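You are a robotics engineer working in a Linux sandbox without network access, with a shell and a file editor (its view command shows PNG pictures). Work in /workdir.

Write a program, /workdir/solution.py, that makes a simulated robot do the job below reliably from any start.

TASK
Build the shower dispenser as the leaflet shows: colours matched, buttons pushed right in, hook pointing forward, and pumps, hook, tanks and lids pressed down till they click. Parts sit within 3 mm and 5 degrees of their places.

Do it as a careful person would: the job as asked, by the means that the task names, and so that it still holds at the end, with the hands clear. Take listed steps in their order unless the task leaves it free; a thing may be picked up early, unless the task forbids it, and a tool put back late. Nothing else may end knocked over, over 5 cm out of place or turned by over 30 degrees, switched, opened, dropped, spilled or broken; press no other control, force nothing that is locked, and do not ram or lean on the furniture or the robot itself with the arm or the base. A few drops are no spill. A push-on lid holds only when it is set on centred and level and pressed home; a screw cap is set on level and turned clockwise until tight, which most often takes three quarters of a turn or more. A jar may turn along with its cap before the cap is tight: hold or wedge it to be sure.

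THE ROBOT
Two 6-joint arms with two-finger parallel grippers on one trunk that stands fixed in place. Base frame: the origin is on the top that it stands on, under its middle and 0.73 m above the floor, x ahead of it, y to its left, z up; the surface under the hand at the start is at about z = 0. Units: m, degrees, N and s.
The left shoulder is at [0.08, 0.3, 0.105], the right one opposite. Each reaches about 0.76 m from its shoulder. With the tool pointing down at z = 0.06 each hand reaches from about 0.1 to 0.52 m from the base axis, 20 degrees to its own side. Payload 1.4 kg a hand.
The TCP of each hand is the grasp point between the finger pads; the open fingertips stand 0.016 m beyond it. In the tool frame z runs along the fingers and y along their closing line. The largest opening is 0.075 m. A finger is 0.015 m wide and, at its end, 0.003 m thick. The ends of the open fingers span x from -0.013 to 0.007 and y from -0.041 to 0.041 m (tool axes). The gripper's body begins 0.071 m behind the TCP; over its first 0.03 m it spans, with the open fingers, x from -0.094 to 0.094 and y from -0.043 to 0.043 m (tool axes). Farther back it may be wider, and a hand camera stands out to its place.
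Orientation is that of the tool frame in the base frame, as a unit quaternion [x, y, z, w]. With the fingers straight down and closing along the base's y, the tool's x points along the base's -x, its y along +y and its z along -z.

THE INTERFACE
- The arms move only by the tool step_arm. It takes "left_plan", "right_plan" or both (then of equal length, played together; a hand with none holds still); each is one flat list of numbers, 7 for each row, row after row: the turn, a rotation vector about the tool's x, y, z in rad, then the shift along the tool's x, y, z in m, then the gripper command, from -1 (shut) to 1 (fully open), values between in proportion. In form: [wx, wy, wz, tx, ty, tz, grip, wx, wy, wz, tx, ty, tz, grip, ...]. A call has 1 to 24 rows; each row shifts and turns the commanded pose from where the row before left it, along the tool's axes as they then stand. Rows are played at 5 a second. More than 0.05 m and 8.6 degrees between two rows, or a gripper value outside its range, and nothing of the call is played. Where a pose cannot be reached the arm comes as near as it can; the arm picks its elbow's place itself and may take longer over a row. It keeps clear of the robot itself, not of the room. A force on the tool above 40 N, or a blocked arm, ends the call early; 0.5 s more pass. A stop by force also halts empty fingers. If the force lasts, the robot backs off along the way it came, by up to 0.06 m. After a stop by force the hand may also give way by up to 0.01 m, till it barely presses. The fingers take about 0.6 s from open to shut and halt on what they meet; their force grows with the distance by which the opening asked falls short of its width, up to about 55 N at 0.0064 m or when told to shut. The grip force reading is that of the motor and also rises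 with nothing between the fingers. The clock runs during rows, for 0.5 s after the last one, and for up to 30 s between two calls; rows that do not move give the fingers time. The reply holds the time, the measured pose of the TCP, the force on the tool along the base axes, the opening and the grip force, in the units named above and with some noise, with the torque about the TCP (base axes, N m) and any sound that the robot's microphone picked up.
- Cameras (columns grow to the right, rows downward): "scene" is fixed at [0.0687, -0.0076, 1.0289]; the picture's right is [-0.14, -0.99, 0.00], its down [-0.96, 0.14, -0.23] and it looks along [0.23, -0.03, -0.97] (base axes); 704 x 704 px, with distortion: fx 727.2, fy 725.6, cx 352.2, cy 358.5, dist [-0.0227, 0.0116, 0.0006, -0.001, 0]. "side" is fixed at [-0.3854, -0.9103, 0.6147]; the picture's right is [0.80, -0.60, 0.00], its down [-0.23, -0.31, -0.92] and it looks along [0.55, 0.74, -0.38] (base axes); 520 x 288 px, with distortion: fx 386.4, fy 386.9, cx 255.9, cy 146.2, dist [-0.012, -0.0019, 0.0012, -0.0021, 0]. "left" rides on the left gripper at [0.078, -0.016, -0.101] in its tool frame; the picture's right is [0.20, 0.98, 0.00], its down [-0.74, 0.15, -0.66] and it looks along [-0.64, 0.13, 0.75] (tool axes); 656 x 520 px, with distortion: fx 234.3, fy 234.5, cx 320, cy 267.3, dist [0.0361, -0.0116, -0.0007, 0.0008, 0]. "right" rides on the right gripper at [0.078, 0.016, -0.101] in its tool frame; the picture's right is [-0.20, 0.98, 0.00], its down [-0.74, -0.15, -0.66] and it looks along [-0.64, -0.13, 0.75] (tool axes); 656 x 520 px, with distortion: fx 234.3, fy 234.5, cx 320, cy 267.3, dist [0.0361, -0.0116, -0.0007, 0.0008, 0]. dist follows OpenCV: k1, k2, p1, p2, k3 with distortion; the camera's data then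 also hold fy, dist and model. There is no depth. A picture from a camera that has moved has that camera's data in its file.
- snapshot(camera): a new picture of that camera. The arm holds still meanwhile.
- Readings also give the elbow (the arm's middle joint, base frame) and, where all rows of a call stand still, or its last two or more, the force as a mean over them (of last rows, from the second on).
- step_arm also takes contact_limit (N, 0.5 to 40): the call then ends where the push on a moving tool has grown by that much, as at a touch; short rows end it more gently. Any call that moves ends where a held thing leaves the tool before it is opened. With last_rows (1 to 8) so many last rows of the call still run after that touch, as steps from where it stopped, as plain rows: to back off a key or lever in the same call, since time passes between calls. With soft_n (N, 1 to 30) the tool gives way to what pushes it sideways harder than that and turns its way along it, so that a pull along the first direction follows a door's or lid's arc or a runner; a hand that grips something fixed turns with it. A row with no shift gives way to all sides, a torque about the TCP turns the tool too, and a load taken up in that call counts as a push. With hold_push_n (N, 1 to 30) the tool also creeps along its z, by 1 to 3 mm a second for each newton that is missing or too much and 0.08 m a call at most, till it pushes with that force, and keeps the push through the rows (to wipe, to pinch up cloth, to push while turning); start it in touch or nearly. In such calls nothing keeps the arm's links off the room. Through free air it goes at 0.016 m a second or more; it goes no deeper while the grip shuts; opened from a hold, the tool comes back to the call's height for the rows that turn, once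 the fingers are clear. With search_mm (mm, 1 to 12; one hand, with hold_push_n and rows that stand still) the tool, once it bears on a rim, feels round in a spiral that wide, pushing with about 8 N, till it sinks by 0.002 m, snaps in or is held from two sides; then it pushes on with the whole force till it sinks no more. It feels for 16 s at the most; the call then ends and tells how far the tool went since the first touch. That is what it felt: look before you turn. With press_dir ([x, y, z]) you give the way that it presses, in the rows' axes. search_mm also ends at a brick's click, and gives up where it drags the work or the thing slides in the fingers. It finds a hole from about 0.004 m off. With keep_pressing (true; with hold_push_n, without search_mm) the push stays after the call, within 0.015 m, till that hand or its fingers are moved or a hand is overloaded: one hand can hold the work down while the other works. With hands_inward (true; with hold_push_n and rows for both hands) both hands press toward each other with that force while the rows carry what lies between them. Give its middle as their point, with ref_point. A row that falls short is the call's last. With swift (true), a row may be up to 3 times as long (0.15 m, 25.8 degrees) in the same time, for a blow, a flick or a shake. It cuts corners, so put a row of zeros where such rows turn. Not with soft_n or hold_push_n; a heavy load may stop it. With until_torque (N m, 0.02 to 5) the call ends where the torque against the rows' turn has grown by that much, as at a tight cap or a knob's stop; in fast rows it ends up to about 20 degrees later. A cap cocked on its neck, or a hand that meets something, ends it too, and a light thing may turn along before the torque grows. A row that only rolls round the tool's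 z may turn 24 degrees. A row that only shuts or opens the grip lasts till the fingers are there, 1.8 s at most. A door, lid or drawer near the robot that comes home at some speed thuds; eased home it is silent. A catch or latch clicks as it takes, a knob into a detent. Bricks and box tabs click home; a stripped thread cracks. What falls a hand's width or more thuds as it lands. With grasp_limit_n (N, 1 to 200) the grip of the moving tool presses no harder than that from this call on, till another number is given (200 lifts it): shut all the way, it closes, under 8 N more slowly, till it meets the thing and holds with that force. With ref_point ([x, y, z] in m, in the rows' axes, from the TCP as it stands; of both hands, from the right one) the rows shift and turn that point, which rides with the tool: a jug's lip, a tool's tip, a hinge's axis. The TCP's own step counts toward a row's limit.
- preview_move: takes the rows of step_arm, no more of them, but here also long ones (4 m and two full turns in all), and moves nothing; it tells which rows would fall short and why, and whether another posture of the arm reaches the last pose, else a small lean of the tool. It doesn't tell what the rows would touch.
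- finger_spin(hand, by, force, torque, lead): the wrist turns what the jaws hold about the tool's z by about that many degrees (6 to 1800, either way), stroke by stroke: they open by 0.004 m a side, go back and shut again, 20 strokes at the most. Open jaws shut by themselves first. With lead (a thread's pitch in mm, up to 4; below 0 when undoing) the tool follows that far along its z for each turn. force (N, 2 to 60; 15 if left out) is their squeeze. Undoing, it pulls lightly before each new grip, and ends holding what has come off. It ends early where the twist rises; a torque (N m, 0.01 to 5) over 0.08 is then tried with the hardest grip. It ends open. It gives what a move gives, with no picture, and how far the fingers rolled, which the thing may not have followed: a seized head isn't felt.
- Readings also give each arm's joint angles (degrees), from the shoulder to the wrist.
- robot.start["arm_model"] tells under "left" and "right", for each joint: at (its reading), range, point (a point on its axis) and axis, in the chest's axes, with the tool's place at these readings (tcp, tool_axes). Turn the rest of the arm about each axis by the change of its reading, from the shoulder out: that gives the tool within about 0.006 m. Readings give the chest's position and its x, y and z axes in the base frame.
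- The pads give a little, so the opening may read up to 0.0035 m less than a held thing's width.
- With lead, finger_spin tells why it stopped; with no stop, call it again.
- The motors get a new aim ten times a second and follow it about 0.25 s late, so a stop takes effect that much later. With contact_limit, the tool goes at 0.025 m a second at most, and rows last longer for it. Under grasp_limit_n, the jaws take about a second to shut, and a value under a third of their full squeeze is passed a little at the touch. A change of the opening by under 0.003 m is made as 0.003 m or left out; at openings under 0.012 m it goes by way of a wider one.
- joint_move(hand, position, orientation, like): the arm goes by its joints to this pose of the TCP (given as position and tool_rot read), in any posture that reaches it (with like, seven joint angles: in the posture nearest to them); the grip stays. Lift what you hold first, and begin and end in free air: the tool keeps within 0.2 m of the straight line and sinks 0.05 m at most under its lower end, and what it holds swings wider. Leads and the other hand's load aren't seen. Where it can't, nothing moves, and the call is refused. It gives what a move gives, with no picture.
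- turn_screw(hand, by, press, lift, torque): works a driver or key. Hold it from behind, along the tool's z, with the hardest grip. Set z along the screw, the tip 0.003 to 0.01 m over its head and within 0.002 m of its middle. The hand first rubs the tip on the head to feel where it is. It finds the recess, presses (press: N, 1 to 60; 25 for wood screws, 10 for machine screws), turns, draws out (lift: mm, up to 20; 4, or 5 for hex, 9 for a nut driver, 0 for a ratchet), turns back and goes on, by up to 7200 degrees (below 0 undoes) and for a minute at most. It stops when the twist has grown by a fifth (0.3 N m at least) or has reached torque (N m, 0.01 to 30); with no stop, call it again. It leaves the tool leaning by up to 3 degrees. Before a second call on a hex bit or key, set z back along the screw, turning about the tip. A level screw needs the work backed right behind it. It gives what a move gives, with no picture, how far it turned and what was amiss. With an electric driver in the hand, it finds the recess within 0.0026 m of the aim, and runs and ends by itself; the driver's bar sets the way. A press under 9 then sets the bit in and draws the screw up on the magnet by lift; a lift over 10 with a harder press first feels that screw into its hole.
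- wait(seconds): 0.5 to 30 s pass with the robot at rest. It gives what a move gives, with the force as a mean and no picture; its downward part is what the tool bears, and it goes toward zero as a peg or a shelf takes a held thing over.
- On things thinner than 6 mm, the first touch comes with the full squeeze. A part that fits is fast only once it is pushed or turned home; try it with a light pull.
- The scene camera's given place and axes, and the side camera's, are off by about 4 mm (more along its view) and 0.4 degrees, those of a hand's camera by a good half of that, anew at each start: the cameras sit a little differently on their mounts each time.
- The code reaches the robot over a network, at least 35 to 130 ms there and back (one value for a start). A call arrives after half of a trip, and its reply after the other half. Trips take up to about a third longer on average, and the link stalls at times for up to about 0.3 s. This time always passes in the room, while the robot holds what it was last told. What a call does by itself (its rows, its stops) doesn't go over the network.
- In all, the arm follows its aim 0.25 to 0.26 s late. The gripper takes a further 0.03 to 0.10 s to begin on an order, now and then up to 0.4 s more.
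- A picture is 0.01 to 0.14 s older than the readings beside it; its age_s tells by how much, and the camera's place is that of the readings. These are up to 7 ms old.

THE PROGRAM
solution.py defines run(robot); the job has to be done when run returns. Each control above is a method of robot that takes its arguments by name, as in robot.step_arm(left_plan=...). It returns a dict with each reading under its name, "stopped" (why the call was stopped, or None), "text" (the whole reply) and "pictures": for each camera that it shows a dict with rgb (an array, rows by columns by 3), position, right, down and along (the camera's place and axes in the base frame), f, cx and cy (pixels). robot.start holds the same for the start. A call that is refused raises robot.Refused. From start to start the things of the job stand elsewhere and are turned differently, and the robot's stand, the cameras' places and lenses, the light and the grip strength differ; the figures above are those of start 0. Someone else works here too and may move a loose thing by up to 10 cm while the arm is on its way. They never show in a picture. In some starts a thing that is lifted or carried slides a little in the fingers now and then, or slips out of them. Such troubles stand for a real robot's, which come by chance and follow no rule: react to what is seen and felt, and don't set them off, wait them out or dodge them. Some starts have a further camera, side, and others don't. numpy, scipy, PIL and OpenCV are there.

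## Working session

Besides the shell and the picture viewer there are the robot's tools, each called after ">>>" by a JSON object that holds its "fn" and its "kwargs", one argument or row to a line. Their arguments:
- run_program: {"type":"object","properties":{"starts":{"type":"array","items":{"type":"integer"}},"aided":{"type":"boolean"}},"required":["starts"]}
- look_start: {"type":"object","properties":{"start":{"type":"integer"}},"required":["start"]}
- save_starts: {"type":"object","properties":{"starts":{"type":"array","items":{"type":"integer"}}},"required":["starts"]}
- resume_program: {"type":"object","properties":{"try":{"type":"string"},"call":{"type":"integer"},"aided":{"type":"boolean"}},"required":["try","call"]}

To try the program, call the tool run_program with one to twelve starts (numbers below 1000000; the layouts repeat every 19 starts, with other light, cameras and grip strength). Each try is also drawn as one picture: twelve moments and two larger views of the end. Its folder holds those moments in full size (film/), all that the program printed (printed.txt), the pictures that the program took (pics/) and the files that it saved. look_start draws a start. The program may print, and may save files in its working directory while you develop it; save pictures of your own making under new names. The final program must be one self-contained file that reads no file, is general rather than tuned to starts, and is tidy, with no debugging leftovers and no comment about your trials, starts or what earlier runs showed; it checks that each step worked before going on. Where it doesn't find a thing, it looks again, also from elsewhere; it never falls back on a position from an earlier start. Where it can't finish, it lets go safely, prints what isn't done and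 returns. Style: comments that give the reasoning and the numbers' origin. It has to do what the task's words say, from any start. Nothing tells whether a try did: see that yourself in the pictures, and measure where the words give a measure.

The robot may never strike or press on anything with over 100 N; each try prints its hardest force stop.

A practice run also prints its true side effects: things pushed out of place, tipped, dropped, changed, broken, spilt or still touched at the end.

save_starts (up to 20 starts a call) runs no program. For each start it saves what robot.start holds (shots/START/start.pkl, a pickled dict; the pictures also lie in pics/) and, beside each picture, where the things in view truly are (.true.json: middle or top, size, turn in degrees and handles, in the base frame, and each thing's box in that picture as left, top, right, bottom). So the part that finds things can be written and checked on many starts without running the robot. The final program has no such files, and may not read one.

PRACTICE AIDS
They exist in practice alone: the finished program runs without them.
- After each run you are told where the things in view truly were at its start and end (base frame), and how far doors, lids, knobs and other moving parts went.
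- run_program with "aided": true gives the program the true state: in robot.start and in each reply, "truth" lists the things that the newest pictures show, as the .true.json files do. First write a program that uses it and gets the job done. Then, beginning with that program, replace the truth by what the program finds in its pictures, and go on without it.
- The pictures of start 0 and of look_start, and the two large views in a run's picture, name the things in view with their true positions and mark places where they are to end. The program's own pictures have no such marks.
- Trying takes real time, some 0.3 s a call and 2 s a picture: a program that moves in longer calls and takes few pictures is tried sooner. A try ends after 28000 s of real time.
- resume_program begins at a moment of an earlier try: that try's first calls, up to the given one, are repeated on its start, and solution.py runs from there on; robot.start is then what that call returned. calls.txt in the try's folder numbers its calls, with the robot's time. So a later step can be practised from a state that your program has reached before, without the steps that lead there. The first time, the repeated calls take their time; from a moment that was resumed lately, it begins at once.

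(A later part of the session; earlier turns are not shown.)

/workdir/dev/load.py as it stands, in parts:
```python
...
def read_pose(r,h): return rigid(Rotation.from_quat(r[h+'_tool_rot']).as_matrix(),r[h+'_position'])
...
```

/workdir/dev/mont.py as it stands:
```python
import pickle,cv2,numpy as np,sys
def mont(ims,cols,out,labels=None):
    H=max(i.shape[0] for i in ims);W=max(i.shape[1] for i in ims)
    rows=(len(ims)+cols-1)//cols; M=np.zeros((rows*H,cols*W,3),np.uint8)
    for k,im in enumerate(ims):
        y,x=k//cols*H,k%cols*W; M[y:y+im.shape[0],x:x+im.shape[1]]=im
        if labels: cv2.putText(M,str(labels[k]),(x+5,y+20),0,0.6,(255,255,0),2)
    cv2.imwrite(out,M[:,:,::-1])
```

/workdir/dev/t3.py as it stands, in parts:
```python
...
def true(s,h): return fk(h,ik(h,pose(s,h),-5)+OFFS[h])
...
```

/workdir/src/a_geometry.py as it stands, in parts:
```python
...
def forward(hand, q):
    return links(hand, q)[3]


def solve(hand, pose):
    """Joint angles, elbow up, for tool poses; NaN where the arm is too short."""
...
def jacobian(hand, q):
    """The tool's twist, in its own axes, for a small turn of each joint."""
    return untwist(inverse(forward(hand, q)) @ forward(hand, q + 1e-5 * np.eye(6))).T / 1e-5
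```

```bash
cd /workdir; cat src/e_kit.py src/f_bench.py; cat dev/load.py dev/rob1.py dev/t18.py
```

```text
# --------------------------------------------------------------------------
# The kit: how each kind of part can lie, can be held, and goes in.
# --------------------------------------------------------------------------

PAD = 10 * MM  # the spot of the pads that is put on a part, along the tool's z
UPRIGHT, ON_BACK, UPSIDE_DOWN = about(Y, np.array([0, 90, 180]) * DEG)
ON_LEFT, ON_RIGHT = about(X, np.array([-90, 90]) * DEG)


class Kind:
    """Lengths are given in mm, and turns in degrees.

    boxes:  corners of the boxes that the part fills, its main one first
    twins:  the turns that leave it the same
    rests:  how it can lie, each with the turn about z after which that repeats
    grips:  closing axis, point between the pads, and a cost for being less good
    seat:   its middle when home, in the body's frame, with y counted from its column
    way:    the direction in which it goes in
    travel: how far it goes in
    carry:  how much of that it goes in the fingers
    """

    def __init__(self, name, shape, boxes, twins, rests, grips, seat, way, travel, carry):
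        self.name, self.shape, self.twins, self.rests, self.way = name, shape, twins, rests, way
        self.boxes = [box(*corners) for corners in boxes]
        self.half = self.boxes[0][1]
        self.seat, self.travel, self.carry = np.multiply(seat, MM), travel * MM, carry * MM
        holds = []
        for axis, point, cost in grips:
            facing = rigid(np.array([np.cross(axis, np.roll(axis, 1)), axis, np.roll(axis, 1)]).T)
            width = 2 * self.half @ abs(axis)
            for angle in np.arange(0, 360, 10) * DEG:
                grasp = shift(np.multiply(point, MM)) @ facing @ about(Y, angle) @ shift(-PAD * Z)
                gaps = box_gaps(carry_hand(grasp, width + 2 * MM), HAND_BALLS[:, 3], self.boxes)
                if gaps.min() > 0.5 * MM:
                    holds.append((grasp, width, cost))
        self.grasps, self.widths, self.costs = (np.array(column) for column in zip(*holds))
        # Balls that fill it, for when it is carried.
        self.balls = np.vstack([self.fill(*one) for one in self.boxes])

    @staticmethod
    def fill(pose, half):
        count = np.ceil(half / (14 * MM))
        middles = np.array(list(itertools.product(*((2 * np.arange(n) + 1) / n - 1 for n in count))))
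        return np.c_[carry(pose, middles * half), np.full(len(middles), 0.85 * length(half / count))]

    def lying(self, rest, period, step):
        """It rests this way at the origin, turned in steps."""
        height = self.half @ abs(rest[2, :3])
        return shift(height * Z) @ about(Z, np.arange(0, period, step) * DEG) @ rest


def carry_hand(tool, gap):
    return carry(tool, hand_points(gap))


def turns(count):
    return about(Z, np.arange(count) * 2 * np.pi / count)


PUMP = Kind("pump", lambda _: pump_shape(), [([-12, -12, -23], [12, 12, 23])], turns(24),
            rests=[(ON_BACK, 360), (UPRIGHT, 1)],
            grips=[(X, (0, 0, 0), 0), (Z, (0, 0, 0), 0.5), (-Z, (0, 0, 0), 0.5)],
            seat=(HOLE_X, 0, 55), way=-Z, travel=30, carry=10)
BUTTON = Kind("button", button_shape, [([-19, -18, -11], [19, 18, 11])],
              spin(np.pi * np.array([0 * X, X, Y, Z])),
              rests=[(UPRIGHT, 180), (ON_BACK, 180), (ON_LEFT, 180)],
              grips=[(Y, (-7, 0, 0), 0), (X, (0, 0, 0), 0), (Z, (0, 0, 0), 0.1)],
              seat=(-33.5, 0, WINDOW_Z), way=X, travel=26, carry=10)
HOOK = Kind("hook", lambda _: hook_shape(),
            [([-12, -8, -22], [12, 8, 22]), ([-33, -3, 9], [-12, 3, 15]), ([-37, -3, 9], [-28, 3, 25])],
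            turns(1), rests=[(ON_LEFT, 360), (ON_RIGHT, 360), (UPRIGHT, 360), (ON_BACK, 360)],
            grips=[(way * axis, point, cost) for way in (1, -1) for axis, point, cost in
                   ((Y, (0, 0, 8), 0), (X, (0, 0, -2), 0.1), (X, (0, 0, -8), 0.1), (Z, (2, 0, 0), 0.2))],
            seat=(SLOT[0], SLOT[1], 58), way=-Z, travel=26, carry=8)
TANK = Kind("tank", tank_shape, [([-27, -27, -47.5], [27, 27, 47.5])], turns(4),
            rests=[(ON_BACK, 360), (UPRIGHT, 90), (UPSIDE_DOWN, 90)],
            grips=[(X, (0, 0, z), cost) for z, cost in ((-28, 0.2), (-8, 0.05), (12, 0), (32, 0.05))],
            seat=(HOLE_X, 0, DECK + 47.5), way=-Z, travel=16, carry=16)
LID = Kind("lid", lid_shape, [([-27, -27, -9], [27, 27, 9])], turns(4),
           rests=[(UPRIGHT, 90)],
           grips=[(X, (0, 0, 6), 0)],
           seat=(HOLE_X, 0, DECK + 98), way=-Z, travel=6, carry=4)
STEPS = (PUMP, BUTTON, HOOK, TANK, LID)  # the leaflet's order; its step 1 stands in the jig


class Part:
    def __init__(self, kind, colour=None):
        self.kind, self.colour, self.shape = kind, colour, kind.shape(colour)
        self.name = f"{colour} {kind.name}" if colour else kind.name
        self.pose = None     # None while it is held or not found
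        self.seat = None     # the seat that it has been put into
        self.home = False
        self.attempts = 0

    def boxes(self):
        return [(self.pose @ pose, half) for pose, half in self.kind.boxes]

    def corners(self):
        return carry(self.pose, self.shape.corners)


# --------------------------------------------------------------------------
# The bench: where everything is, as far as the pictures have shown it.
# --------------------------------------------------------------------------

BODY, LEAFLET = body_shape(), leaflet_shape()
LEAFLET_LEAN = about(Y, 30 * DEG)
BOARD = ([-136, -347, 0], [144, 373, BOARD_TOP])
# The robot's own foot plates and columns, and the foot of the camera's pole.
STANDS = [box([-80, -55, 0], [52, 55, 130]), box([-250, -70, 130], [20, 70, 600])] + [
    box([x0, 300 * side - wide, 0], [x1, 300 * side + wide, z]) for side in (1, -1)
    for x0, x1, wide, z in ((20, 100, 102, 6), (15, 105, 45, 110))]
LEVEL = spread([0.3, 0.3, 4], [3, 3, 0.3])  # how unsure a part is that lies flat,
TIPPED = spread([9, 9, 4], [3, 3, 4])       # and one that may lean on something
FOUND = 0.42                                # true fits score 0.5 to 0.9, false ones under 0.35


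def box_corners(pose, half):
    return carry(pose, block(-half, half))


class Bench:
    def __init__(self):
        self.body, self.leaflet, self.clutter = None, None, []
        self.parts = [Part(PUMP) for _ in COLOURS] + [Part(HOOK)] + [
            Part(kind, colour) for kind in (BUTTON, TANK, LID) for colour in COLOURS]

    # ----- What is where

    def others(self, *without):
        return [part for part in self.parts if part.pose is not None and part not in without]

    def ground(self):
        return [box([-500, -900, -50], [900, 900, 0]), box(*BOARD, self.body)]

    def fixtures(self):
        body = [([FRONT, -111, 0], [40.5, 111, DECK]), ([36.5, -85, 0], [40.5, 107, PLATE_TOP]),
                ([-52, 88, 0], [53, 122, 20]), ([-52, -122, 0], [53, -88, 20])]  # the last two: its jig
        if self.leaflet is None:  # then all that is behind the board is kept clear
            leaflet = box([0, -400, 0], [150, 400, 304], self.body @ shift(0.16 * X) @ LEAFLET_LEAN)
        else:
            leaflet = box([0, -210, 0], [150, 210, 304], self.leaflet)
        return [box(*corners, self.body) for corners in body] + [leaflet] + STANDS + self.clutter

    def obstacles(self, *without):
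        """Every box, the table and the board first."""
        return self.ground() + self.fixtures() + [one for part in self.others(*without)
                                                  for one in part.boxes()]

    def solids(self, *without):
        """What may hide a part."""
        return placed(BODY, self.body) + [one for part in self.others(*without)
                                          for one in placed(part.shape, part.pose)]

    def height(self, points):
        """Of the ground under these points."""
        local = carry(inverse(self.body), np.atleast_2d(points))[:, :2] / MM
        return ((local > BOARD[0][:2]) & (local < BOARD[1][:2])).all(1) * BOARD_TOP * MM

    def seats(self, part):
        """The free places where this part belongs."""
        columns = [BAY[part.colour]] if part.colour else BAY.values() if part.kind is PUMP else [0]
        seats = [self.body @ shift(part.kind.seat + y * MM * Y) for y in columns]
        taken = [other.seat for other in self.parts if other.seat is not None and other is not part]
        return [seat for seat in seats if not any(np.allclose(seat, one) for one in taken)]

    # ----- Finding things

    def find_body(self, view):
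        """Its pink stripe is tried on every pink patch of about that size."""
        stripe, fits = np.array([-29.5, BAY["pink"], DECK]) * MM, []
        for points, area in view.blobs("pink", stripe[2], np.ones(view.size[::-1], np.uint8)):
            if 200 < area / MM ** 2 < 1200:
                poses = shift(points.mean(0)) @ turns(120) @ shift(-stripe)
                fits += [fit([view], BODY, pose, spread([0.1, 0.1, 2], [4, 4, 3]))
                         for pose in sweep(view, BODY, poses, (6 * MM, 6 * MM))[:1]]
        best = max(fits, key=lambda one: one.score, default=None)
        if best is not None and best.score > FOUND:
            heading = np.arctan2(best.pose[1, 0], best.pose[0, 0])
            self.body = shift(best.pose[:3, 3] * [1, 1, 0]) @ about(Z, heading)
        return self.body is not None

    def locate(self, view, sigma, frame):
        """Correct a view's pose by the body and the parts that are home in it."""
        shape = Shape.joined([(BODY, np.eye(4))] + [(part.shape, inverse(self.body) @ part.pose)
                                                    for part in self.parts if part.home])
        loose = [one for part in self.others() if not part.home for one in placed(part.shape, part.pose)]
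        return fit([view], shape, self.body, sigma, frame, loose)

    def find_surroundings(self, view):
        """The leaflet, somewhere behind the board, and the cloth beside it."""
        poses = self.body @ shift(0.18 * X) @ about(Z, np.arange(-24, 25, 2) * DEG) @ LEAFLET_LEAN
        fits = [fit([view], LEAFLET, pose, spread([0.1, 0.5, 1.5], [5, 5, 0.3]), solids=self.solids())
                for pose in sweep(view, LEAFLET, poses, (0.06, 0.18), self.solids())[:2]]
        best = max(fits, key=lambda one: one.score, default=None)
        if best is not None and best.score > 0.3:
            self.leaflet = best.pose
        for points, area in view.blobs("yellow", 0.025, self.work_area(view)):
            if area > 0.06 ** 2:
                middle, size, angle = cv2.minAreaRect(points[:, :2].astype(np.float32))
                # Its ragged, soft fringe may be brushed; the heap is up to 7 cm high.
                self.clutter.append((shift([*middle, 0.03]) @ about(Z, angle * DEG),
                                     np.r_[np.multiply(size, 0.4), 0.03]))

    def work_area(self, view):
        middle = self.body[1, 3]
        return view.outline(block([0.03, middle - 0.62, 0], [0.68, middle + 0.62, 0.001]))

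    def unexplained(self, view):
        """The pixels of the work area that no known thing covers."""
        known = [box_corners(*one) for one in self.fixtures()[:2] + STANDS]
        known += [part.corners() for part in self.others()]
        if self.leaflet is not None:
            known.append(carry(self.leaflet, LEAFLET.corners))
        covered = np.max([view.outline(corners) for corners in known], 0)
        return self.work_area(view) & (1 - cv2.dilate(covered, np.ones((3, 3), np.uint8)))

    def lay(self, view, part, pose):
        """Move a pose along the line of sight until the part just touches the ground."""
        ray = pose[:3, 3] - view.pose[:3, 3]
        points = carry(pose, np.vstack([part.shape.points, part.shape.corners]))
        return shift(ray * (self.height(points) - points[:, 2]).max() / min(ray[2], -0.03)) @ pose

    def settle(self, view, part, guess):
        """Fit a loose part near a guess: lying flat, unless leaning explains it better."""
        kind, solids = part.kind, self.solids(part)
        ups = np.array([rest[2, :3] @ twin[:3, :3].T for rest, _ in kind.rests for twin in kind.twins])
        up = guess[:3, :3] @ ups[(ups @ guess[2, :3]).argmax()]
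        flat = shift(guess[:3, 3]) @ spin(np.cross(up, Z) * (1 + (1 - up[2]) / 3)) @ rigid(guess[:3, :3])
        rise = self.height(flat[:3, 3])[0] - carry(flat, part.shape.corners)[:, 2].min()
        ray = flat[:3, 3] - view.pose[:3, 3]
        level = fit([view], part.shape, shift(ray * rise / min(ray[2], -0.03)) @ flat, LEVEL, solids=solids)
        tipped = fit([view], part.shape, guess, TIPPED, solids=solids)
        tipped = fit([view], part.shape, self.lay(view, part, tipped.pose),
                     spread(2, [1.5, 1.5, 0.7]), solids=solids)
        # A part across the board's edge is as likely to lean as not.
        astride = np.ptp(self.height(carry(level.pose, part.shape.corners))) > 0
        return tipped if tipped.score > level.score + (0.03 if astride else 0.1) else level

    def candidates(self, view, part, allowed):
        """Fits of a part to each unexplained patch of its colour."""
        kind, fits = part.kind, []
        look = part.colour or ("black" if kind is PUMP else "grey")
        face = np.prod(np.sort(2 * kind.half)[1:])
        for points, area in view.blobs(look, BOARD_TOP * MM + kind.half.min(), allowed):
            if not 0.08 < area / face < 6:
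                continue
            span = np.minimum(np.ptp(points[:, :2], axis=0) / 3 + kind.half.max() / 2, 0.055)
            under = self.height(points.mean(0))[0]
            for rest, period in kind.rests:
                poses = kind.lying(rest, period, 10)
                spot = view.at_height(view.project(points.mean(0)), under + poses[0, 2, 3])[0]
                poses = shift([*spot[:2], under]) @ poses
                fits += [fit([view], part.shape, pose, LEVEL, solids=self.solids(part))
                         for pose in sweep(view, part.shape, poses, span, self.solids(part))[:2]]
        return sorted((one for one in fits if one.count > 12), key=lambda one: -one.merit)

    def find_parts(self, view):
        """Look for the parts that have no place. Large ones go first and hide their pixels."""
        for part in sorted(self.parts, key=lambda part: -part.kind.half.prod()):
            if part.pose is None:
                fits = [self.settle(view, part, one.pose)
                        for one in self.candidates(view, part, self.unexplained(view))[:4]]
                best = max(fits, key=lambda one: one.merit, default=None)
                if best is not None and best.score > FOUND:
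                    part.pose = best.pose
                part.debug = [round(one.score, 2) for one in fits]
import glob,os,pickle,json,time,sys
_src=''.join(open(f).read() for f in sorted(glob.glob('/workdir/src/*.py')))
open('/tmp/core_%d.py'%os.getuid(),'w').write(_src)
exec(compile(_src,'/tmp/core_%d.py'%os.getuid(),'exec'))
from mont import mont
np.set_printoptions(suppress=True,linewidth=170,precision=2)
def read_pose(r,h): return rigid(Rotation.from_quat(r[h+'_tool_rot']).as_matrix(),r[h+'_position'])
def overlay(view,items,s=2,crop=None,solids=(),gamma=0.8):
    im=cv2.resize((255*(view.rgb/255)**gamma).astype(np.uint8),None,fx=s,fy=s,interpolation=cv2.INTER_CUBIC); U=[]
    for k,(sh,T) in enumerate(items):
        _,_,px,_=view.edges(sh,T,solids); U.append(px)
        for u in px: cv2.circle(im,tuple(np.round(((u+.5)*s-.5)*16).astype(int)),14,(255,0,0) if k==0 else (255,255,0),-1,cv2.LINE_AA,4)
    if crop and len(U[0]):
        c=(U[0].min(0)+U[0].max(0))/2*s; x,y=np.clip(c-crop/2,0,np.array(im.shape[1::-1])-crop).astype(int); im=im[y:y+crop,x:x+crop]
    return im
def sixs(v): return '['+' '.join('%6.2f'%a for a in np.r_[v[:3]/DEG,v[3:]/MM])+']'
from load import *
PARK={h:np.array([-15*s,-65,70,80,0,0])*DEG for h,s in SIDE.items()}
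class Rob:
    def __init__(s,robot):
        s.r=robot; s.last=robot.start; s.log=[]; s.pics=[]; s.rng=np.random.default_rng(0)
        s.aim={h:solve(h,read_pose(s.last,h)) for h in SIDE}; s.grip={h:s.last[h+'_finger_gap']/0.0375-1 if s.last[h+'_finger_gap']<0.074 else 1.0 for h in SIDE}
        s.dirn={h:np.zeros(6) for h in SIDE}
    def q(s,h): return solve(h,read_pose(s.last,h))
    def call(s,name,**k):
        r=getattr(s.r,name)(**k)
        if 'left_position' in r: s.last=r
        s.log.append((name,k,{a:b for a,b in r.items() if a!='pictures'},{h:s.aim[h].copy() for h in SIDE}))
        return r
    def rows(s,h,qs,g=None,**k):
        if g is not None: s.grip[h]=g
        qs=np.vstack([s.aim[h],qs]); T=forward(h,qs); rows=np.c_[untwist(inverse(T[:-1])@T[1:]),np.full(len(T)-1,s.grip[h])]
        for i in range(0,len(rows),24):
            s.aim[h]=qs[min(i+24,len(rows))]
            r=s.call('step_arm',**{h+'_plan':rows[i:i+24].ravel().tolist()},**k)
            if r['stopped'] or 'out of reach' in r['text']:
                print('!!',r['stopped'],[l for l in r['text'].split('\n') if 'reach' in l]); s.aim[h]=s.q(h); break
        return r
    def path(s,h,way,step=0.035,**k):
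        qs=[]; a=s.aim[h]
        for b in way:
            T=forward(h,np.linspace(a,b,20)); d,an=apart(T[:-1],T[1:]); n=int(max(d.max()/step,an.max()/(7.5*DEG))*19)+1
            qs+=list(np.linspace(a,b,n+1)[1:]); a=b
        return s.rows(h,qs+[qs[-1]],**k)
    def go(s,h,q,boxes,load=np.zeros((0,4))):
        way=route(h,s.aim[h],q,0.075,boxes,load,s.rng)
        if way is None: print('no route'); return None
        return s.path(h,way[1:])
    def snap(s,c,tag=''):
        r=s.r.snapshot(camera=c); p=r['pictures'][c]
        s.pics.append(dict(cam=c,tag=tag,pic=p,state={a:b for a,b in s.last.items() if a!='pictures'},truth=r.get('truth'),aim={h:s.aim[h].copy() for h in SIDE})); return p
    def save(s): pickle.dump(dict(log=s.log,pics=s.pics),open('log.pkl','wb'))
def mount0(start,h): return inverse(read_pose(start,h))@given_pose(start['pictures'][h])
def fixed_boxes():
    return [box([-500,-900,-50],[900,900,0]),box([-80,-60,0],[45,60,600])]+[box([10,300*s-50,0],[110,300*s+50,130]) for s in(1,-1)]+[box([-300,350*s-110,100],[60,350*s+110,520]) for s in (1,-1)]
def views(h,C,B,boxes,rng,n,dist=(0.14,0.26),need=0.03):
    N=40000; q=rng.uniform(LOWEST+5*DEG,HIGHEST-5*DEG,(N,6))
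    tgt=B+[0,0,0.05]; e=unit(rng.normal(size=(N,3))*[1,1,0.6]+[-0.5,0,1]); eye=tgt+e*rng.uniform(*dist,(N,1))
    z=-e; x=unit(np.cross(z,rng.normal(size=(N,3)))); R=rigid(np.stack([x,np.cross(z,x),z],-1),eye)@about(X,-rng.uniform(0.1,0.5,N))@about(Y,rng.normal(size=N)*0.2)
    q=solve(h,R@inverse(C)); ok=(limit_gap(q)>4*DEG)&(e[:,0]<0.2); q=q[ok]
    return q[arm_gaps(h,q,0.075,boxes).min(-1)>need][:n]
from load import *
def truthname(p): return {'pump':'pump unit','hook':'flannel hook'}.get(p.kind.name)
def match(p,T):
    c=[t for t in T if (t['name']==truthname(p)) or (p.colour and t['name'].startswith(p.colour) and t['name'].endswith(p.kind.name))]
    return c
ims=[];lab=[]
for a in sys.argv[1:]:
    if '/' in a: pic=[p for p in pickle.load(open(a+'/log.pkl','rb'))['pics'] if p['cam']=='scene'][0]['pic']; s=int(a.split('start')[1])%19
    else: s=int(a); pic=pickle.load(open(f'../shots/{s}/start.pkl','rb'))['pictures']['scene']
    T=json.load(open(f'../shots/{s}/pics/000_scene.true.json'))['things']
    t=time.time(); v=View(pic,given_pose(pic)); b=Bench()
    if not b.find_body(v): print(s,'no body'); continue
    Bt=np.array([t for t in T if t['name']=='dispenser body'][0]['centre'])*[1,1,0]; e=b.body[:3,3]-Bt; b.body=shift(Bt)
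    f=b.locate(v,spread(0.5,[5,5,8]),v.pose); v.pose=b.body@inverse(f.pose)@v.pose; t1=time.time()
    b.find_surroundings(v); t2=time.time(); b.find_parts(v)
    print(s,'body %.2f'%f.score,e*1000,'leaf',None if b.leaflet is None else sixs(untwist(inverse(b.body)@b.leaflet@inverse(LEAFLET_LEAN))),len(b.clutter),'t %.1f %.1f %.1f'%(t1-t,t2-t1,time.time()-t2))
    o=[]
    for p in b.parts:
        c=match(p,T)
        if p.pose is None: o.append('%s MISSING%s'%(p.name,p.debug)); continue
        ctr=carry(p.pose,np.array([[-0.0125,0,0.0015]]))[0] if p.kind is HOOK else p.pose[:3,3]
        d=min([(length(ctr-t['centre'])*1000,t['tilt']) for t in c],default=(99,0)); tilt=np.arccos(p.pose[2,2].clip(-1,1))/DEG
        if d[0]>4 or abs(min(tilt,180-tilt)-min(d[1],180-d[1]))>4 or max(p.debug)<0.55: o.append('%s %.0fmm %.0f/%.0f %s'%(p.name,d[0],tilt,d[1],p.debug))
    print('    ','; '.join(o))
    im=overlay(v,[(BODY,b.body)]+([(LEAFLET,b.leaflet)] if b.leaflet is not None else [])+[(p.shape,p.pose) for p in b.others()],2)
    g=np.stack(np.meshgrid(np.linspace(0.6,0.05,550),np.linspace(0.5,-0.5,1000),indexing='ij'),-1)+[0,Bt[1]]; g=np.concatenate([g,np.full(g.shape[:2]+(1,),0.012)],-1)
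    ims.append(sample(im,v.project(g)*2+0.5)); lab.append(s)
mont(ims[:6],2,'../v/a.png',lab[:6])
```

View /workdir/start0/pics/000_scene.png

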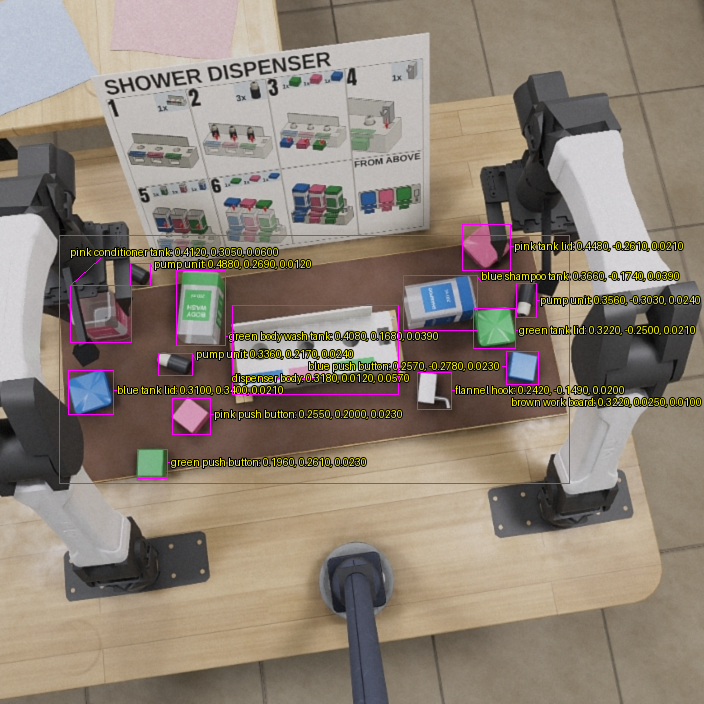

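View /workdir/v/a.png

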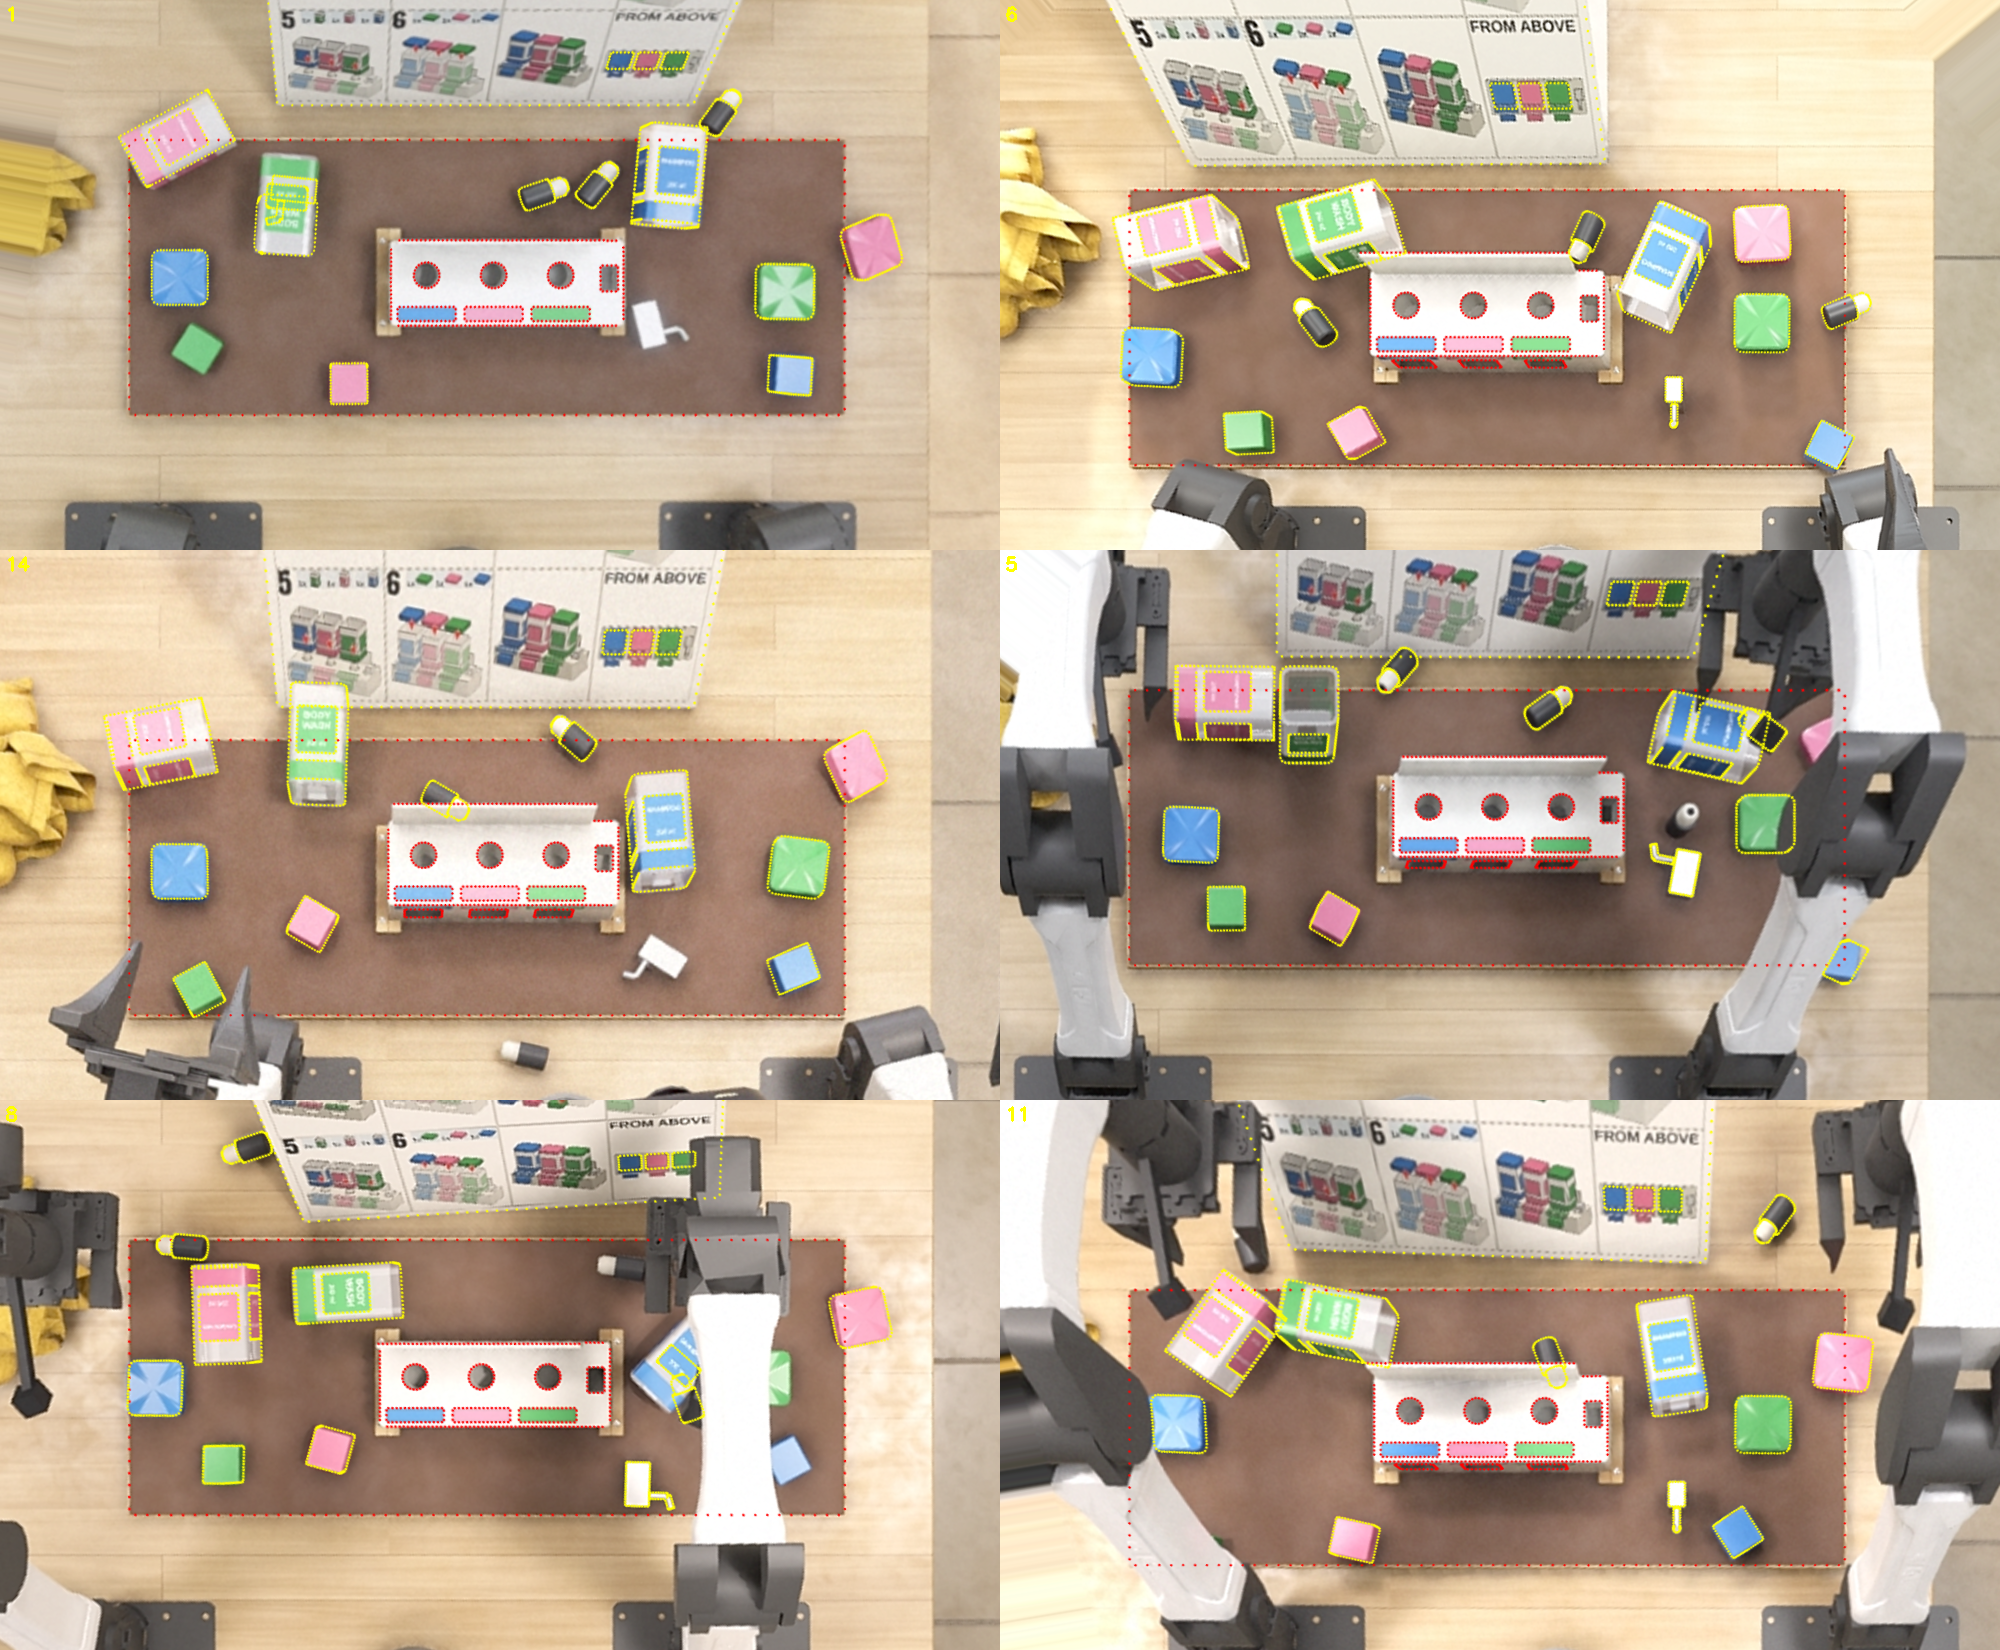

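```bash
cd /workdir; cat solution.py; cat dev/t14.py dev/t15.py; python3 -c "
import json
T=json.load(open('shots/0/pics/000_scene.true.json'))
print(T.keys())
for t in T['things']: print(t)
"; ls v | head -80
```

```text
import sys; sys.path.insert(0,'/workdir/dev')
from rob1 import *
def run(robot):
    R=Rob(robot); st=robot.start
    B=np.array([t for t in st['truth'] if t['name']=='dispenser body'][0]['centre'])*[1,1,0]
    for h in SIDE: R.path(h,[np.array([0,-10,75,75,0,0])*DEG,PARK[h]])
    R.snap('scene','park')
    rng=np.random.default_rng(1)
    for h in SIDE:
        fb=fixed_boxes(); del fb[4 if h=='left' else 5]
        boxes=fb+[box([-135,-400,0],[200,600,108],shift(B)),box([175,-260,0],[400,330,280],shift(B))]
        Q=views(h,mount0(st,h),B,boxes,rng,400)
        sel=[0]
        for k in range(27):
            sel.append(length((Q[:,None]-Q[sel])*[1,1,1,1,0.7,0.35]).min(1).argmax())
        Q=list(Q[sel])
        while Q:
            q=Q.pop(int(np.argmin([length((a-R.aim[h])*LEVER) for a in Q])))
            if R.go(h,q,boxes) is None: continue
            R.snap(h,'cal')
            if len(Q)%7==0:
                for sg in (1,-1):
                    R.rows(h,[q+sg*1.9*DEG]*3+[q]*3); R.snap(h,'back%d'%sg)
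        if h=='right':
            q=np.array([30,15,90,50,20,20])*DEG; R.go(h,q,boxes)
            for d in [0.25]*10+[-0.25]*14+[0.1]*24:
                R.rows(h,[R.aim[h]+d*DEG]); R.log[-1][1]['tag']='steps'
            R.call('wait',seconds=2)
        R.go(h,PARK[h],boxes)
    R.save()
from load import *
from scipy.optimize import least_squares
s=int(sys.argv[1]); D=pickle.load(open(f'../runs/006_start{s}/log.pkl','rb')); P=D['pics']
B=shift(np.array([t for t in json.load(open(f'../shots/{s}/pics/000_scene.true.json'))['things'] if t['name']=='dispenser body'][0]['centre'])*[1,1,0]); bench=body_shape(); out={}
for h in SIDE:
    ps=[p for p in P if p['cam']==h]; fs=finger_shape(0.0751)
    Cs=[inverse(read_pose(p['state'],h))@given_pose(p['pic']) for p in ps]; C0=Cs[0]@twist(np.mean([untwist(inverse(Cs[0])@c) for c in Cs],0))
    vs=[View(p['pic'],C0) for p in ps]; f=fit(vs[:8],fs,np.eye(4),spread(0.25,[1.7,1.7,3]),C0); C=inverse(f.pose)@C0
    print(h,'mount %.2f'%f.score,sixs(untwist(inverse(C0)@C)))
    off=np.zeros(6); obs=[]
    for k,(p,v) in enumerate(zip(ps,vs)):
        q=solve(h,read_pose(p['state'],h)); H=forward(h,q+off); v.pose=H@C; v.solids=placed(fs,H)
        if len(obs)<2:
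            best=None; rng=np.random.default_rng(0)
            for tr in range(12):
                H1=forward(h,q+off+rng.normal(size=6)*[1.5,.7,.7,1.5,2.5,2.5]*DEG*(tr>0)); v.pose=H1@C; v.solids=placed(fs,H1)
                g=fit([v],bench,B,spread(1.5,6),v.pose)
                if best is None or g.score>best[0].score: best=g,H1
            g,H=best
        else: g=fit([v],bench,B,spread(0.7,3),H)
        Ht=B@inverse(g.pose)@H; v.pose=Ht@C; v.solids=placed(fs,Ht); g=fit([v],bench,B,spread(0.5,2),Ht); Ht=B@inverse(g.pose)@Ht
        if g.score>0.45: 
            obs.append((q,Ht,g.weight,p['tag'],p['aim'][h]))
            Q=np.array([o[0] for o in obs]); HT=np.array([o[1] for o in obs])
            off=least_squares(lambda o:np.r_[(untwist(inverse(forward(h,Q+o))@HT)/spread(0.3,1.5)).ravel(),o/(3*DEG)],off).x
        print('%.2f'%g.score,end=' ')
    print('\n',off/DEG); out[h]=obs
pickle.dump(out,open(f'cal{s}.pkl','wb'))
from load import *
from scipy.optimize import least_squares
def torques(h,Q):
    def U(q):
        up,fo,wr,to=links(h,q)
        return 9.81*(1.4*carry(up,np.array([[0,0,0.13]]))[...,0,2]+1.0*carry(fo,np.array([[0,0,0.13]]))[...,0,2]+0.8*carry(wr,np.array([[0,0,0.06]]))[...,0,2]+0.7*carry(to,np.array([[-0.035,0,-0.1]]))[...,0,2])
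    return -np.stack([(U(Q+1e-5*e)-U(Q))/1e-5 for e in np.eye(6)],-1)
for s in (1,6,14):
  out=pickle.load(open(f'cal{s}.pkl','rb'))
  for h in SIDE:
    obs=out[h]; Q=np.array([o[0] for o in obs]); HT=np.array([o[1] for o in obs]); tau=torques(h,Q); lag=np.array([o[4] for o in obs])-Q
    W=np.array([np.linalg.cholesky(np.linalg.inv(np.linalg.inv(o[2]+np.diag(spread(2,10)**-2.))*4+np.diag(spread(0.08,0.3)**2))).T for o in obs])
    def model(p,on):
        p=p.reshape(-1,6)*on[:,None]
        q=Q+p[0]+p[2]*tau+p[3]*np.tanh(tau/0.15)+p[4]*np.tanh(lag/(0.2*DEG))+p[5]*np.sin(Q)+p[6]*np.cos(Q)
        return shift(p[1,:3]*0.2)@forward(h,q)@spin(p[1,3:]*0.1)
    print(s,h)
    for name,on in (('off',[1,1,0,0,0,0,0]),('flex',[1,1,1,0,0,0,0]),('flex+gback',[1,1,1,1,0,0,0]),('flex+lag',[1,1,1,0,1,0,0]),('sin',[1,1,0,0,0,1,1]),('all',[1,1,1,1,1,1,1])):
        on=np.array(on,float)
        r=least_squares(lambda p:np.r_[(W@untwist(inverse(model(p,on))@HT)[...,None]).ravel(),p/(3*DEG)],np.zeros(42),loss='soft_l1')
        e=untwist(inverse(model(r.x,on))@HT); print('  %-11s'%name,'%5.0f'%r.cost,sixs(np.sqrt((e**2).mean(0))),*[np.round(r.x.reshape(-1,6)[k]/DEG,2) for k in (2,3,4) if on[k] and name!='all'])
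        if name=='all': print(r.x.reshape(-1,6)/DEG)
dict_keys(['time_s', 'things'])
{'name': 'blue push button', 'centre': [0.257, -0.278, 0.023], 'size': [0.036, 0.038, 0.022], 'yaw': 70.0, 'tilt': 0, 'foot_top_z': [0.012, 0.034], 'box': [506, 351, 538, 384]}
{'name': 'pink push button', 'centre': [0.255, 0.2, 0.023], 'size': [0.036, 0.038, 0.022], 'yaw': 135.0, 'tilt': 0, 'foot_top_z': [0.012, 0.034], 'box': [172, 398, 210, 434]}
{'name': 'green push button', 'centre': [0.196, 0.261, 0.023], 'size': [0.036, 0.038, 0.022], 'yaw': 82.0, 'tilt': 0, 'foot_top_z': [0.012, 0.034], 'box': [137, 449, 167, 478]}
{'name': 'pump unit', 'centre': [0.488, 0.269, 0.012], 'size': [0.024, 0.024, 0.046], 'yaw': 53.0, 'tilt': 90, 'foot_top_z': [0.0, 0.024], 'box': [130, 263, 150, 285]}
{'name': 'blue shampoo tank', 'centre': [0.366, -0.174, 0.039], 'size': [0.054, 0.054, 0.095], 'yaw': 85.0, 'tilt': 90, 'foot_top_z': [0.012, 0.066], 'box': [403, 275, 477, 330]}
{'name': 'blue tank lid', 'centre': [0.31, 0.34, 0.021], 'size': [0.054, 0.054, 0.018], 'yaw': -80.0, 'tilt': 0, 'foot_top_z': [0.012, 0.03], 'box': [68, 370, 113, 414]}
{'name': 'pump unit', 'centre': [0.336, 0.217, 0.024], 'size': [0.024, 0.024, 0.046], 'yaw': 64.0, 'tilt': 90, 'foot_top_z': [0.012, 0.036], 'box': [158, 353, 192, 375]}
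{'name': 'pink conditioner tank', 'centre': [0.412, 0.305, 0.06], 'size': [0.054, 0.054, 0.095], 'yaw': -90.0, 'tilt': 0, 'foot_top_z': [0.012, 0.107], 'box': [70, 285, 131, 342]}
{'name': 'pink tank lid', 'centre': [0.448, -0.261, 0.021], 'size': [0.054, 0.054, 0.018], 'yaw': -148.0, 'tilt': 0, 'foot_top_z': [0.012, 0.03], 'box': [462, 224, 510, 270]}
{'name': 'pump unit', 'centre': [0.356, -0.303, 0.024], 'size': [0.024, 0.024, 0.046], 'yaw': 158.0, 'tilt': 90, 'foot_top_z': [0.012, 0.036], 'box': [516, 283, 536, 317]}
{'name': 'green body wash tank', 'centre': [0.408, 0.168, 0.039], 'size': [0.054, 0.054, 0.095], 'yaw': 168.0, 'tilt': 90, 'foot_top_z': [0.012, 0.066], 'box': [176, 270, 225, 345]}
{'name': 'green tank lid', 'centre': [0.322, -0.25, 0.021], 'size': [0.054, 0.054, 0.018], 'yaw': -90.0, 'tilt': 0, 'foot_top_z': [0.012, 0.03], 'box': [473, 308, 515, 348]}
{'name': 'flannel hook', 'centre': [0.242, -0.149, 0.02], 'size': [0.016, 0.049, 0.047], 'yaw': -110.0, 'tilt': 90, 'foot_top_z': [0.012, 0.028], 'box': [417, 372, 451, 409]}
{'name': 'small yellow t-shirt', 'centre': [0.407, 0.529, 0.028], 'corners': [[0.412, 0.629, 0.038], [0.316, 0.607, 0.013], [0.391, 0.418, 0.011], [0.524, 0.481, 0.007]], 'top_z': 0.073, 'own_corners': [[0.344, 0.547, 0.002], [0.373, 0.46, 0.002], [0.403, 0.433, 0.001], [0.363, 0.611, 0.001]], 'lies_open': 0.2, 'neck': [0.507, 0.508, 0.002]}
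{'name': 'brown work board', 'centre': [0.322, 0.025, 0.01], 'size': [0.72, 0.28, 0.02], 'yaw': -90.0, 'tilt': 0, 'foot_top_z': [0.0, 0.02], 'box': [59, 235, 569, 483]}
{'name': 'dispenser body', 'centre': [0.318, 0.012, 0.057], 'size': [0.222, 0.081, 0.09], 'yaw': -90.0, 'tilt': 0, 'foot_top_z': [0.012, 0.102], 'box': [232, 305, 398, 394]}
a.png
b.png
button.png
c.png
h_tank.png
hook.png
lid.png
m0.png
m1.png
m2.png
m3.png
m4.png
o_tank.png
pump.png
r_tank.png
tank.png
```

```bash
cd /workdir/dev; cat > t19.py <<'E'
from load import *
for s in (1,6,14):
    D=pickle.load(open(f'../runs/006_start{s}/log.pkl','rb'))
    for h in SIDE:
        L=[];T=[]
        for name,k,r,aim in D['log']:
            if h+'_plan' not in k: continue
            q=solve(h,read_pose(r,h)); H=forward(h,q); J=jacobian(h,q)
            w=np.r_[H[:3,:3].T@r[h+'_torque'],H[:3,:3].T@r[h+'_wrist_force']]
            L.append(aim[h]-q); T.append(-J.T@w)
        L=np.array(L);T=np.array(T); ok=abs(L).max(1)<2.5*DEG; L=L[ok];T=T[ok]
        o=[np.polyfit(L[:,j],T[:,j],1) for j in range(6)]
        print(s,h,len(L),'K',np.array([a[0] for a in o]),'b',np.array([a[1] for a in o]),'corr',np.array([np.corrcoef(L[:,j],T[:,j])[0,1] for j in range(6)]))
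        print('    lag+',np.array([np.median(L[L[:,j]>np.mean(np.percentile(L[:,j],[10,90])),j]) for j in range(6)])/DEG,'lag-',np.array([np.median(L[L[:,j]<np.mean(np.percentile(L[:,j],[10,90])),j]) for j in range(6)])/DEG)
print(D['log'][5][2]['text']); print(D['log'][5][2].keys())
E
python3 t19.py
```

```text
1 left 37 K [36.47  6.23 53.31 -8.99 -0.9   2.86] b [-0.    0.03  0.   -0.04 -0.02  0.04] corr [ 0.31  0.12  0.53 -0.13 -0.05  0.14]
    lag+ [0.22 0.41 0.44 0.25 0.44 0.38] lag- [-0.25 -0.64 -0.84 -0.74 -0.57 -0.2 ]
1 right 85 K [ 56.3   14.26  43.09 -25.4   -9.51   6.05] b [ 0.11 -0.02  0.36  0.12 -0.    0.02] corr [ 0.59  0.31  0.37 -0.35 -0.47  0.39]
    lag+ [ 0.19  0.85 -0.02  0.42  0.45  0.28] lag- [-0.41 -0.33 -0.64 -0.5  -0.44 -0.47]
6 left 38 K [ 26.59  -0.83  91.84 -27.2   -8.     0.5 ] b [-0.15 -0.1  -0.1  -0.13  0.02  0.  ] corr [ 0.41 -0.02  0.87 -0.52 -0.33  0.03]
    lag+ [0.31 0.36 0.58 0.51 0.45 0.43] lag- [-0.13 -0.61 -0.54 -0.81 -0.33 -0.37]
6 right 85 K [ 51.56  18.23  76.35 -27.3   -8.28   5.88] b [ 0.06  0.   -0.2  -0.07 -0.01 -0.  ] corr [ 0.59  0.39  0.53 -0.38 -0.42  0.32]
    lag+ [0.23 0.63 0.51 0.18 0.49 0.23] lag- [-0.37 -0.82 -0.13 -0.8  -0.46 -0.4 ]
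14 left 38 K [43.46 -5.83 87.89 -6.46 -9.41  4.2 ] b [ 0.02 -0.03 -0.06 -0.05  0.02 -0.02] corr [ 0.57 -0.12  0.87 -0.11 -0.4   0.37]
    lag+ [0.19 0.38 0.5  0.5  0.46 0.45] lag- [-0.31 -0.51 -0.59 -0.59 -0.46 -0.44]
14 right 85 K [ 59.22  13.98  85.53 -26.7   -6.3    7.53] b [-0.05 -0.03  0.08  0.03  0.02  0.01] corr [ 0.6   0.28  0.55 -0.26 -0.37  0.4 ]
    lag+ [0.23 0.68 0.26 0.36 0.55 0.39] lag- [-0.17 -0.66 -0.4  -0.4  -0.34 -0.3 ]
time: 18.4
left_position: [0.2718, 0.0971, 0.1888]
left_tool_rot: [-0.447, 0.816, -0.345, 0.123]
left_wrist_force: [3.1, 0.3, 2.5]
left_torque: [0.0, 0.02, -0.06]
left_finger_gap: 0.075
left_grip_force: 0.1
left_joint angles: [31.1, -32.6, 0.0, 128.9, 41.3, 82.8, 91.3]
left_elbow: [-0.045, 0.3629, 0.3271]
right_position: [0.0497, -0.3054, 0.4454]
right_tool_rot: [-0.081, 0.671, 0.093, 0.731]
right_wrist_force: [0.3, 0.0, 1.6]
right_torque: [0.03, -0.04, -0.07]
right_finger_gap: 0.075
right_grip_force: 0.0
right_joint angles: [15.1, -64.5, 0.0, 70.0, 79.5, 90.9, 0.3]
right_elbow: [-0.1509, -0.3569, 0.2189]
left joints allow a turn about the tool's z of: [220.0, -20.0]
chest position: [0.0, -0.0002, 0.105]
chest axes: [[1.0, 0.0, 0.0], [0.0, 1.0, 0.0], [0.0, 0.0, 1.0]]
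dict_keys(['stopped', 'text', 'time', 'left_position', 'left_tool_rot', 'left_wrist_force', 'left_torque', 'left_finger_gap', 'left_grip_force', 'left_joint angles', 'left_elbow', 'right_position', 'right_tool_rot', 'right_wrist_force', 'right_torque', 'right_finger_gap', 'right_grip_force', 'right_joint angles', 'right_elbow', "left joints allow a turn about the tool's z of", 'chest position', 'chest axes', 'truth'])
```

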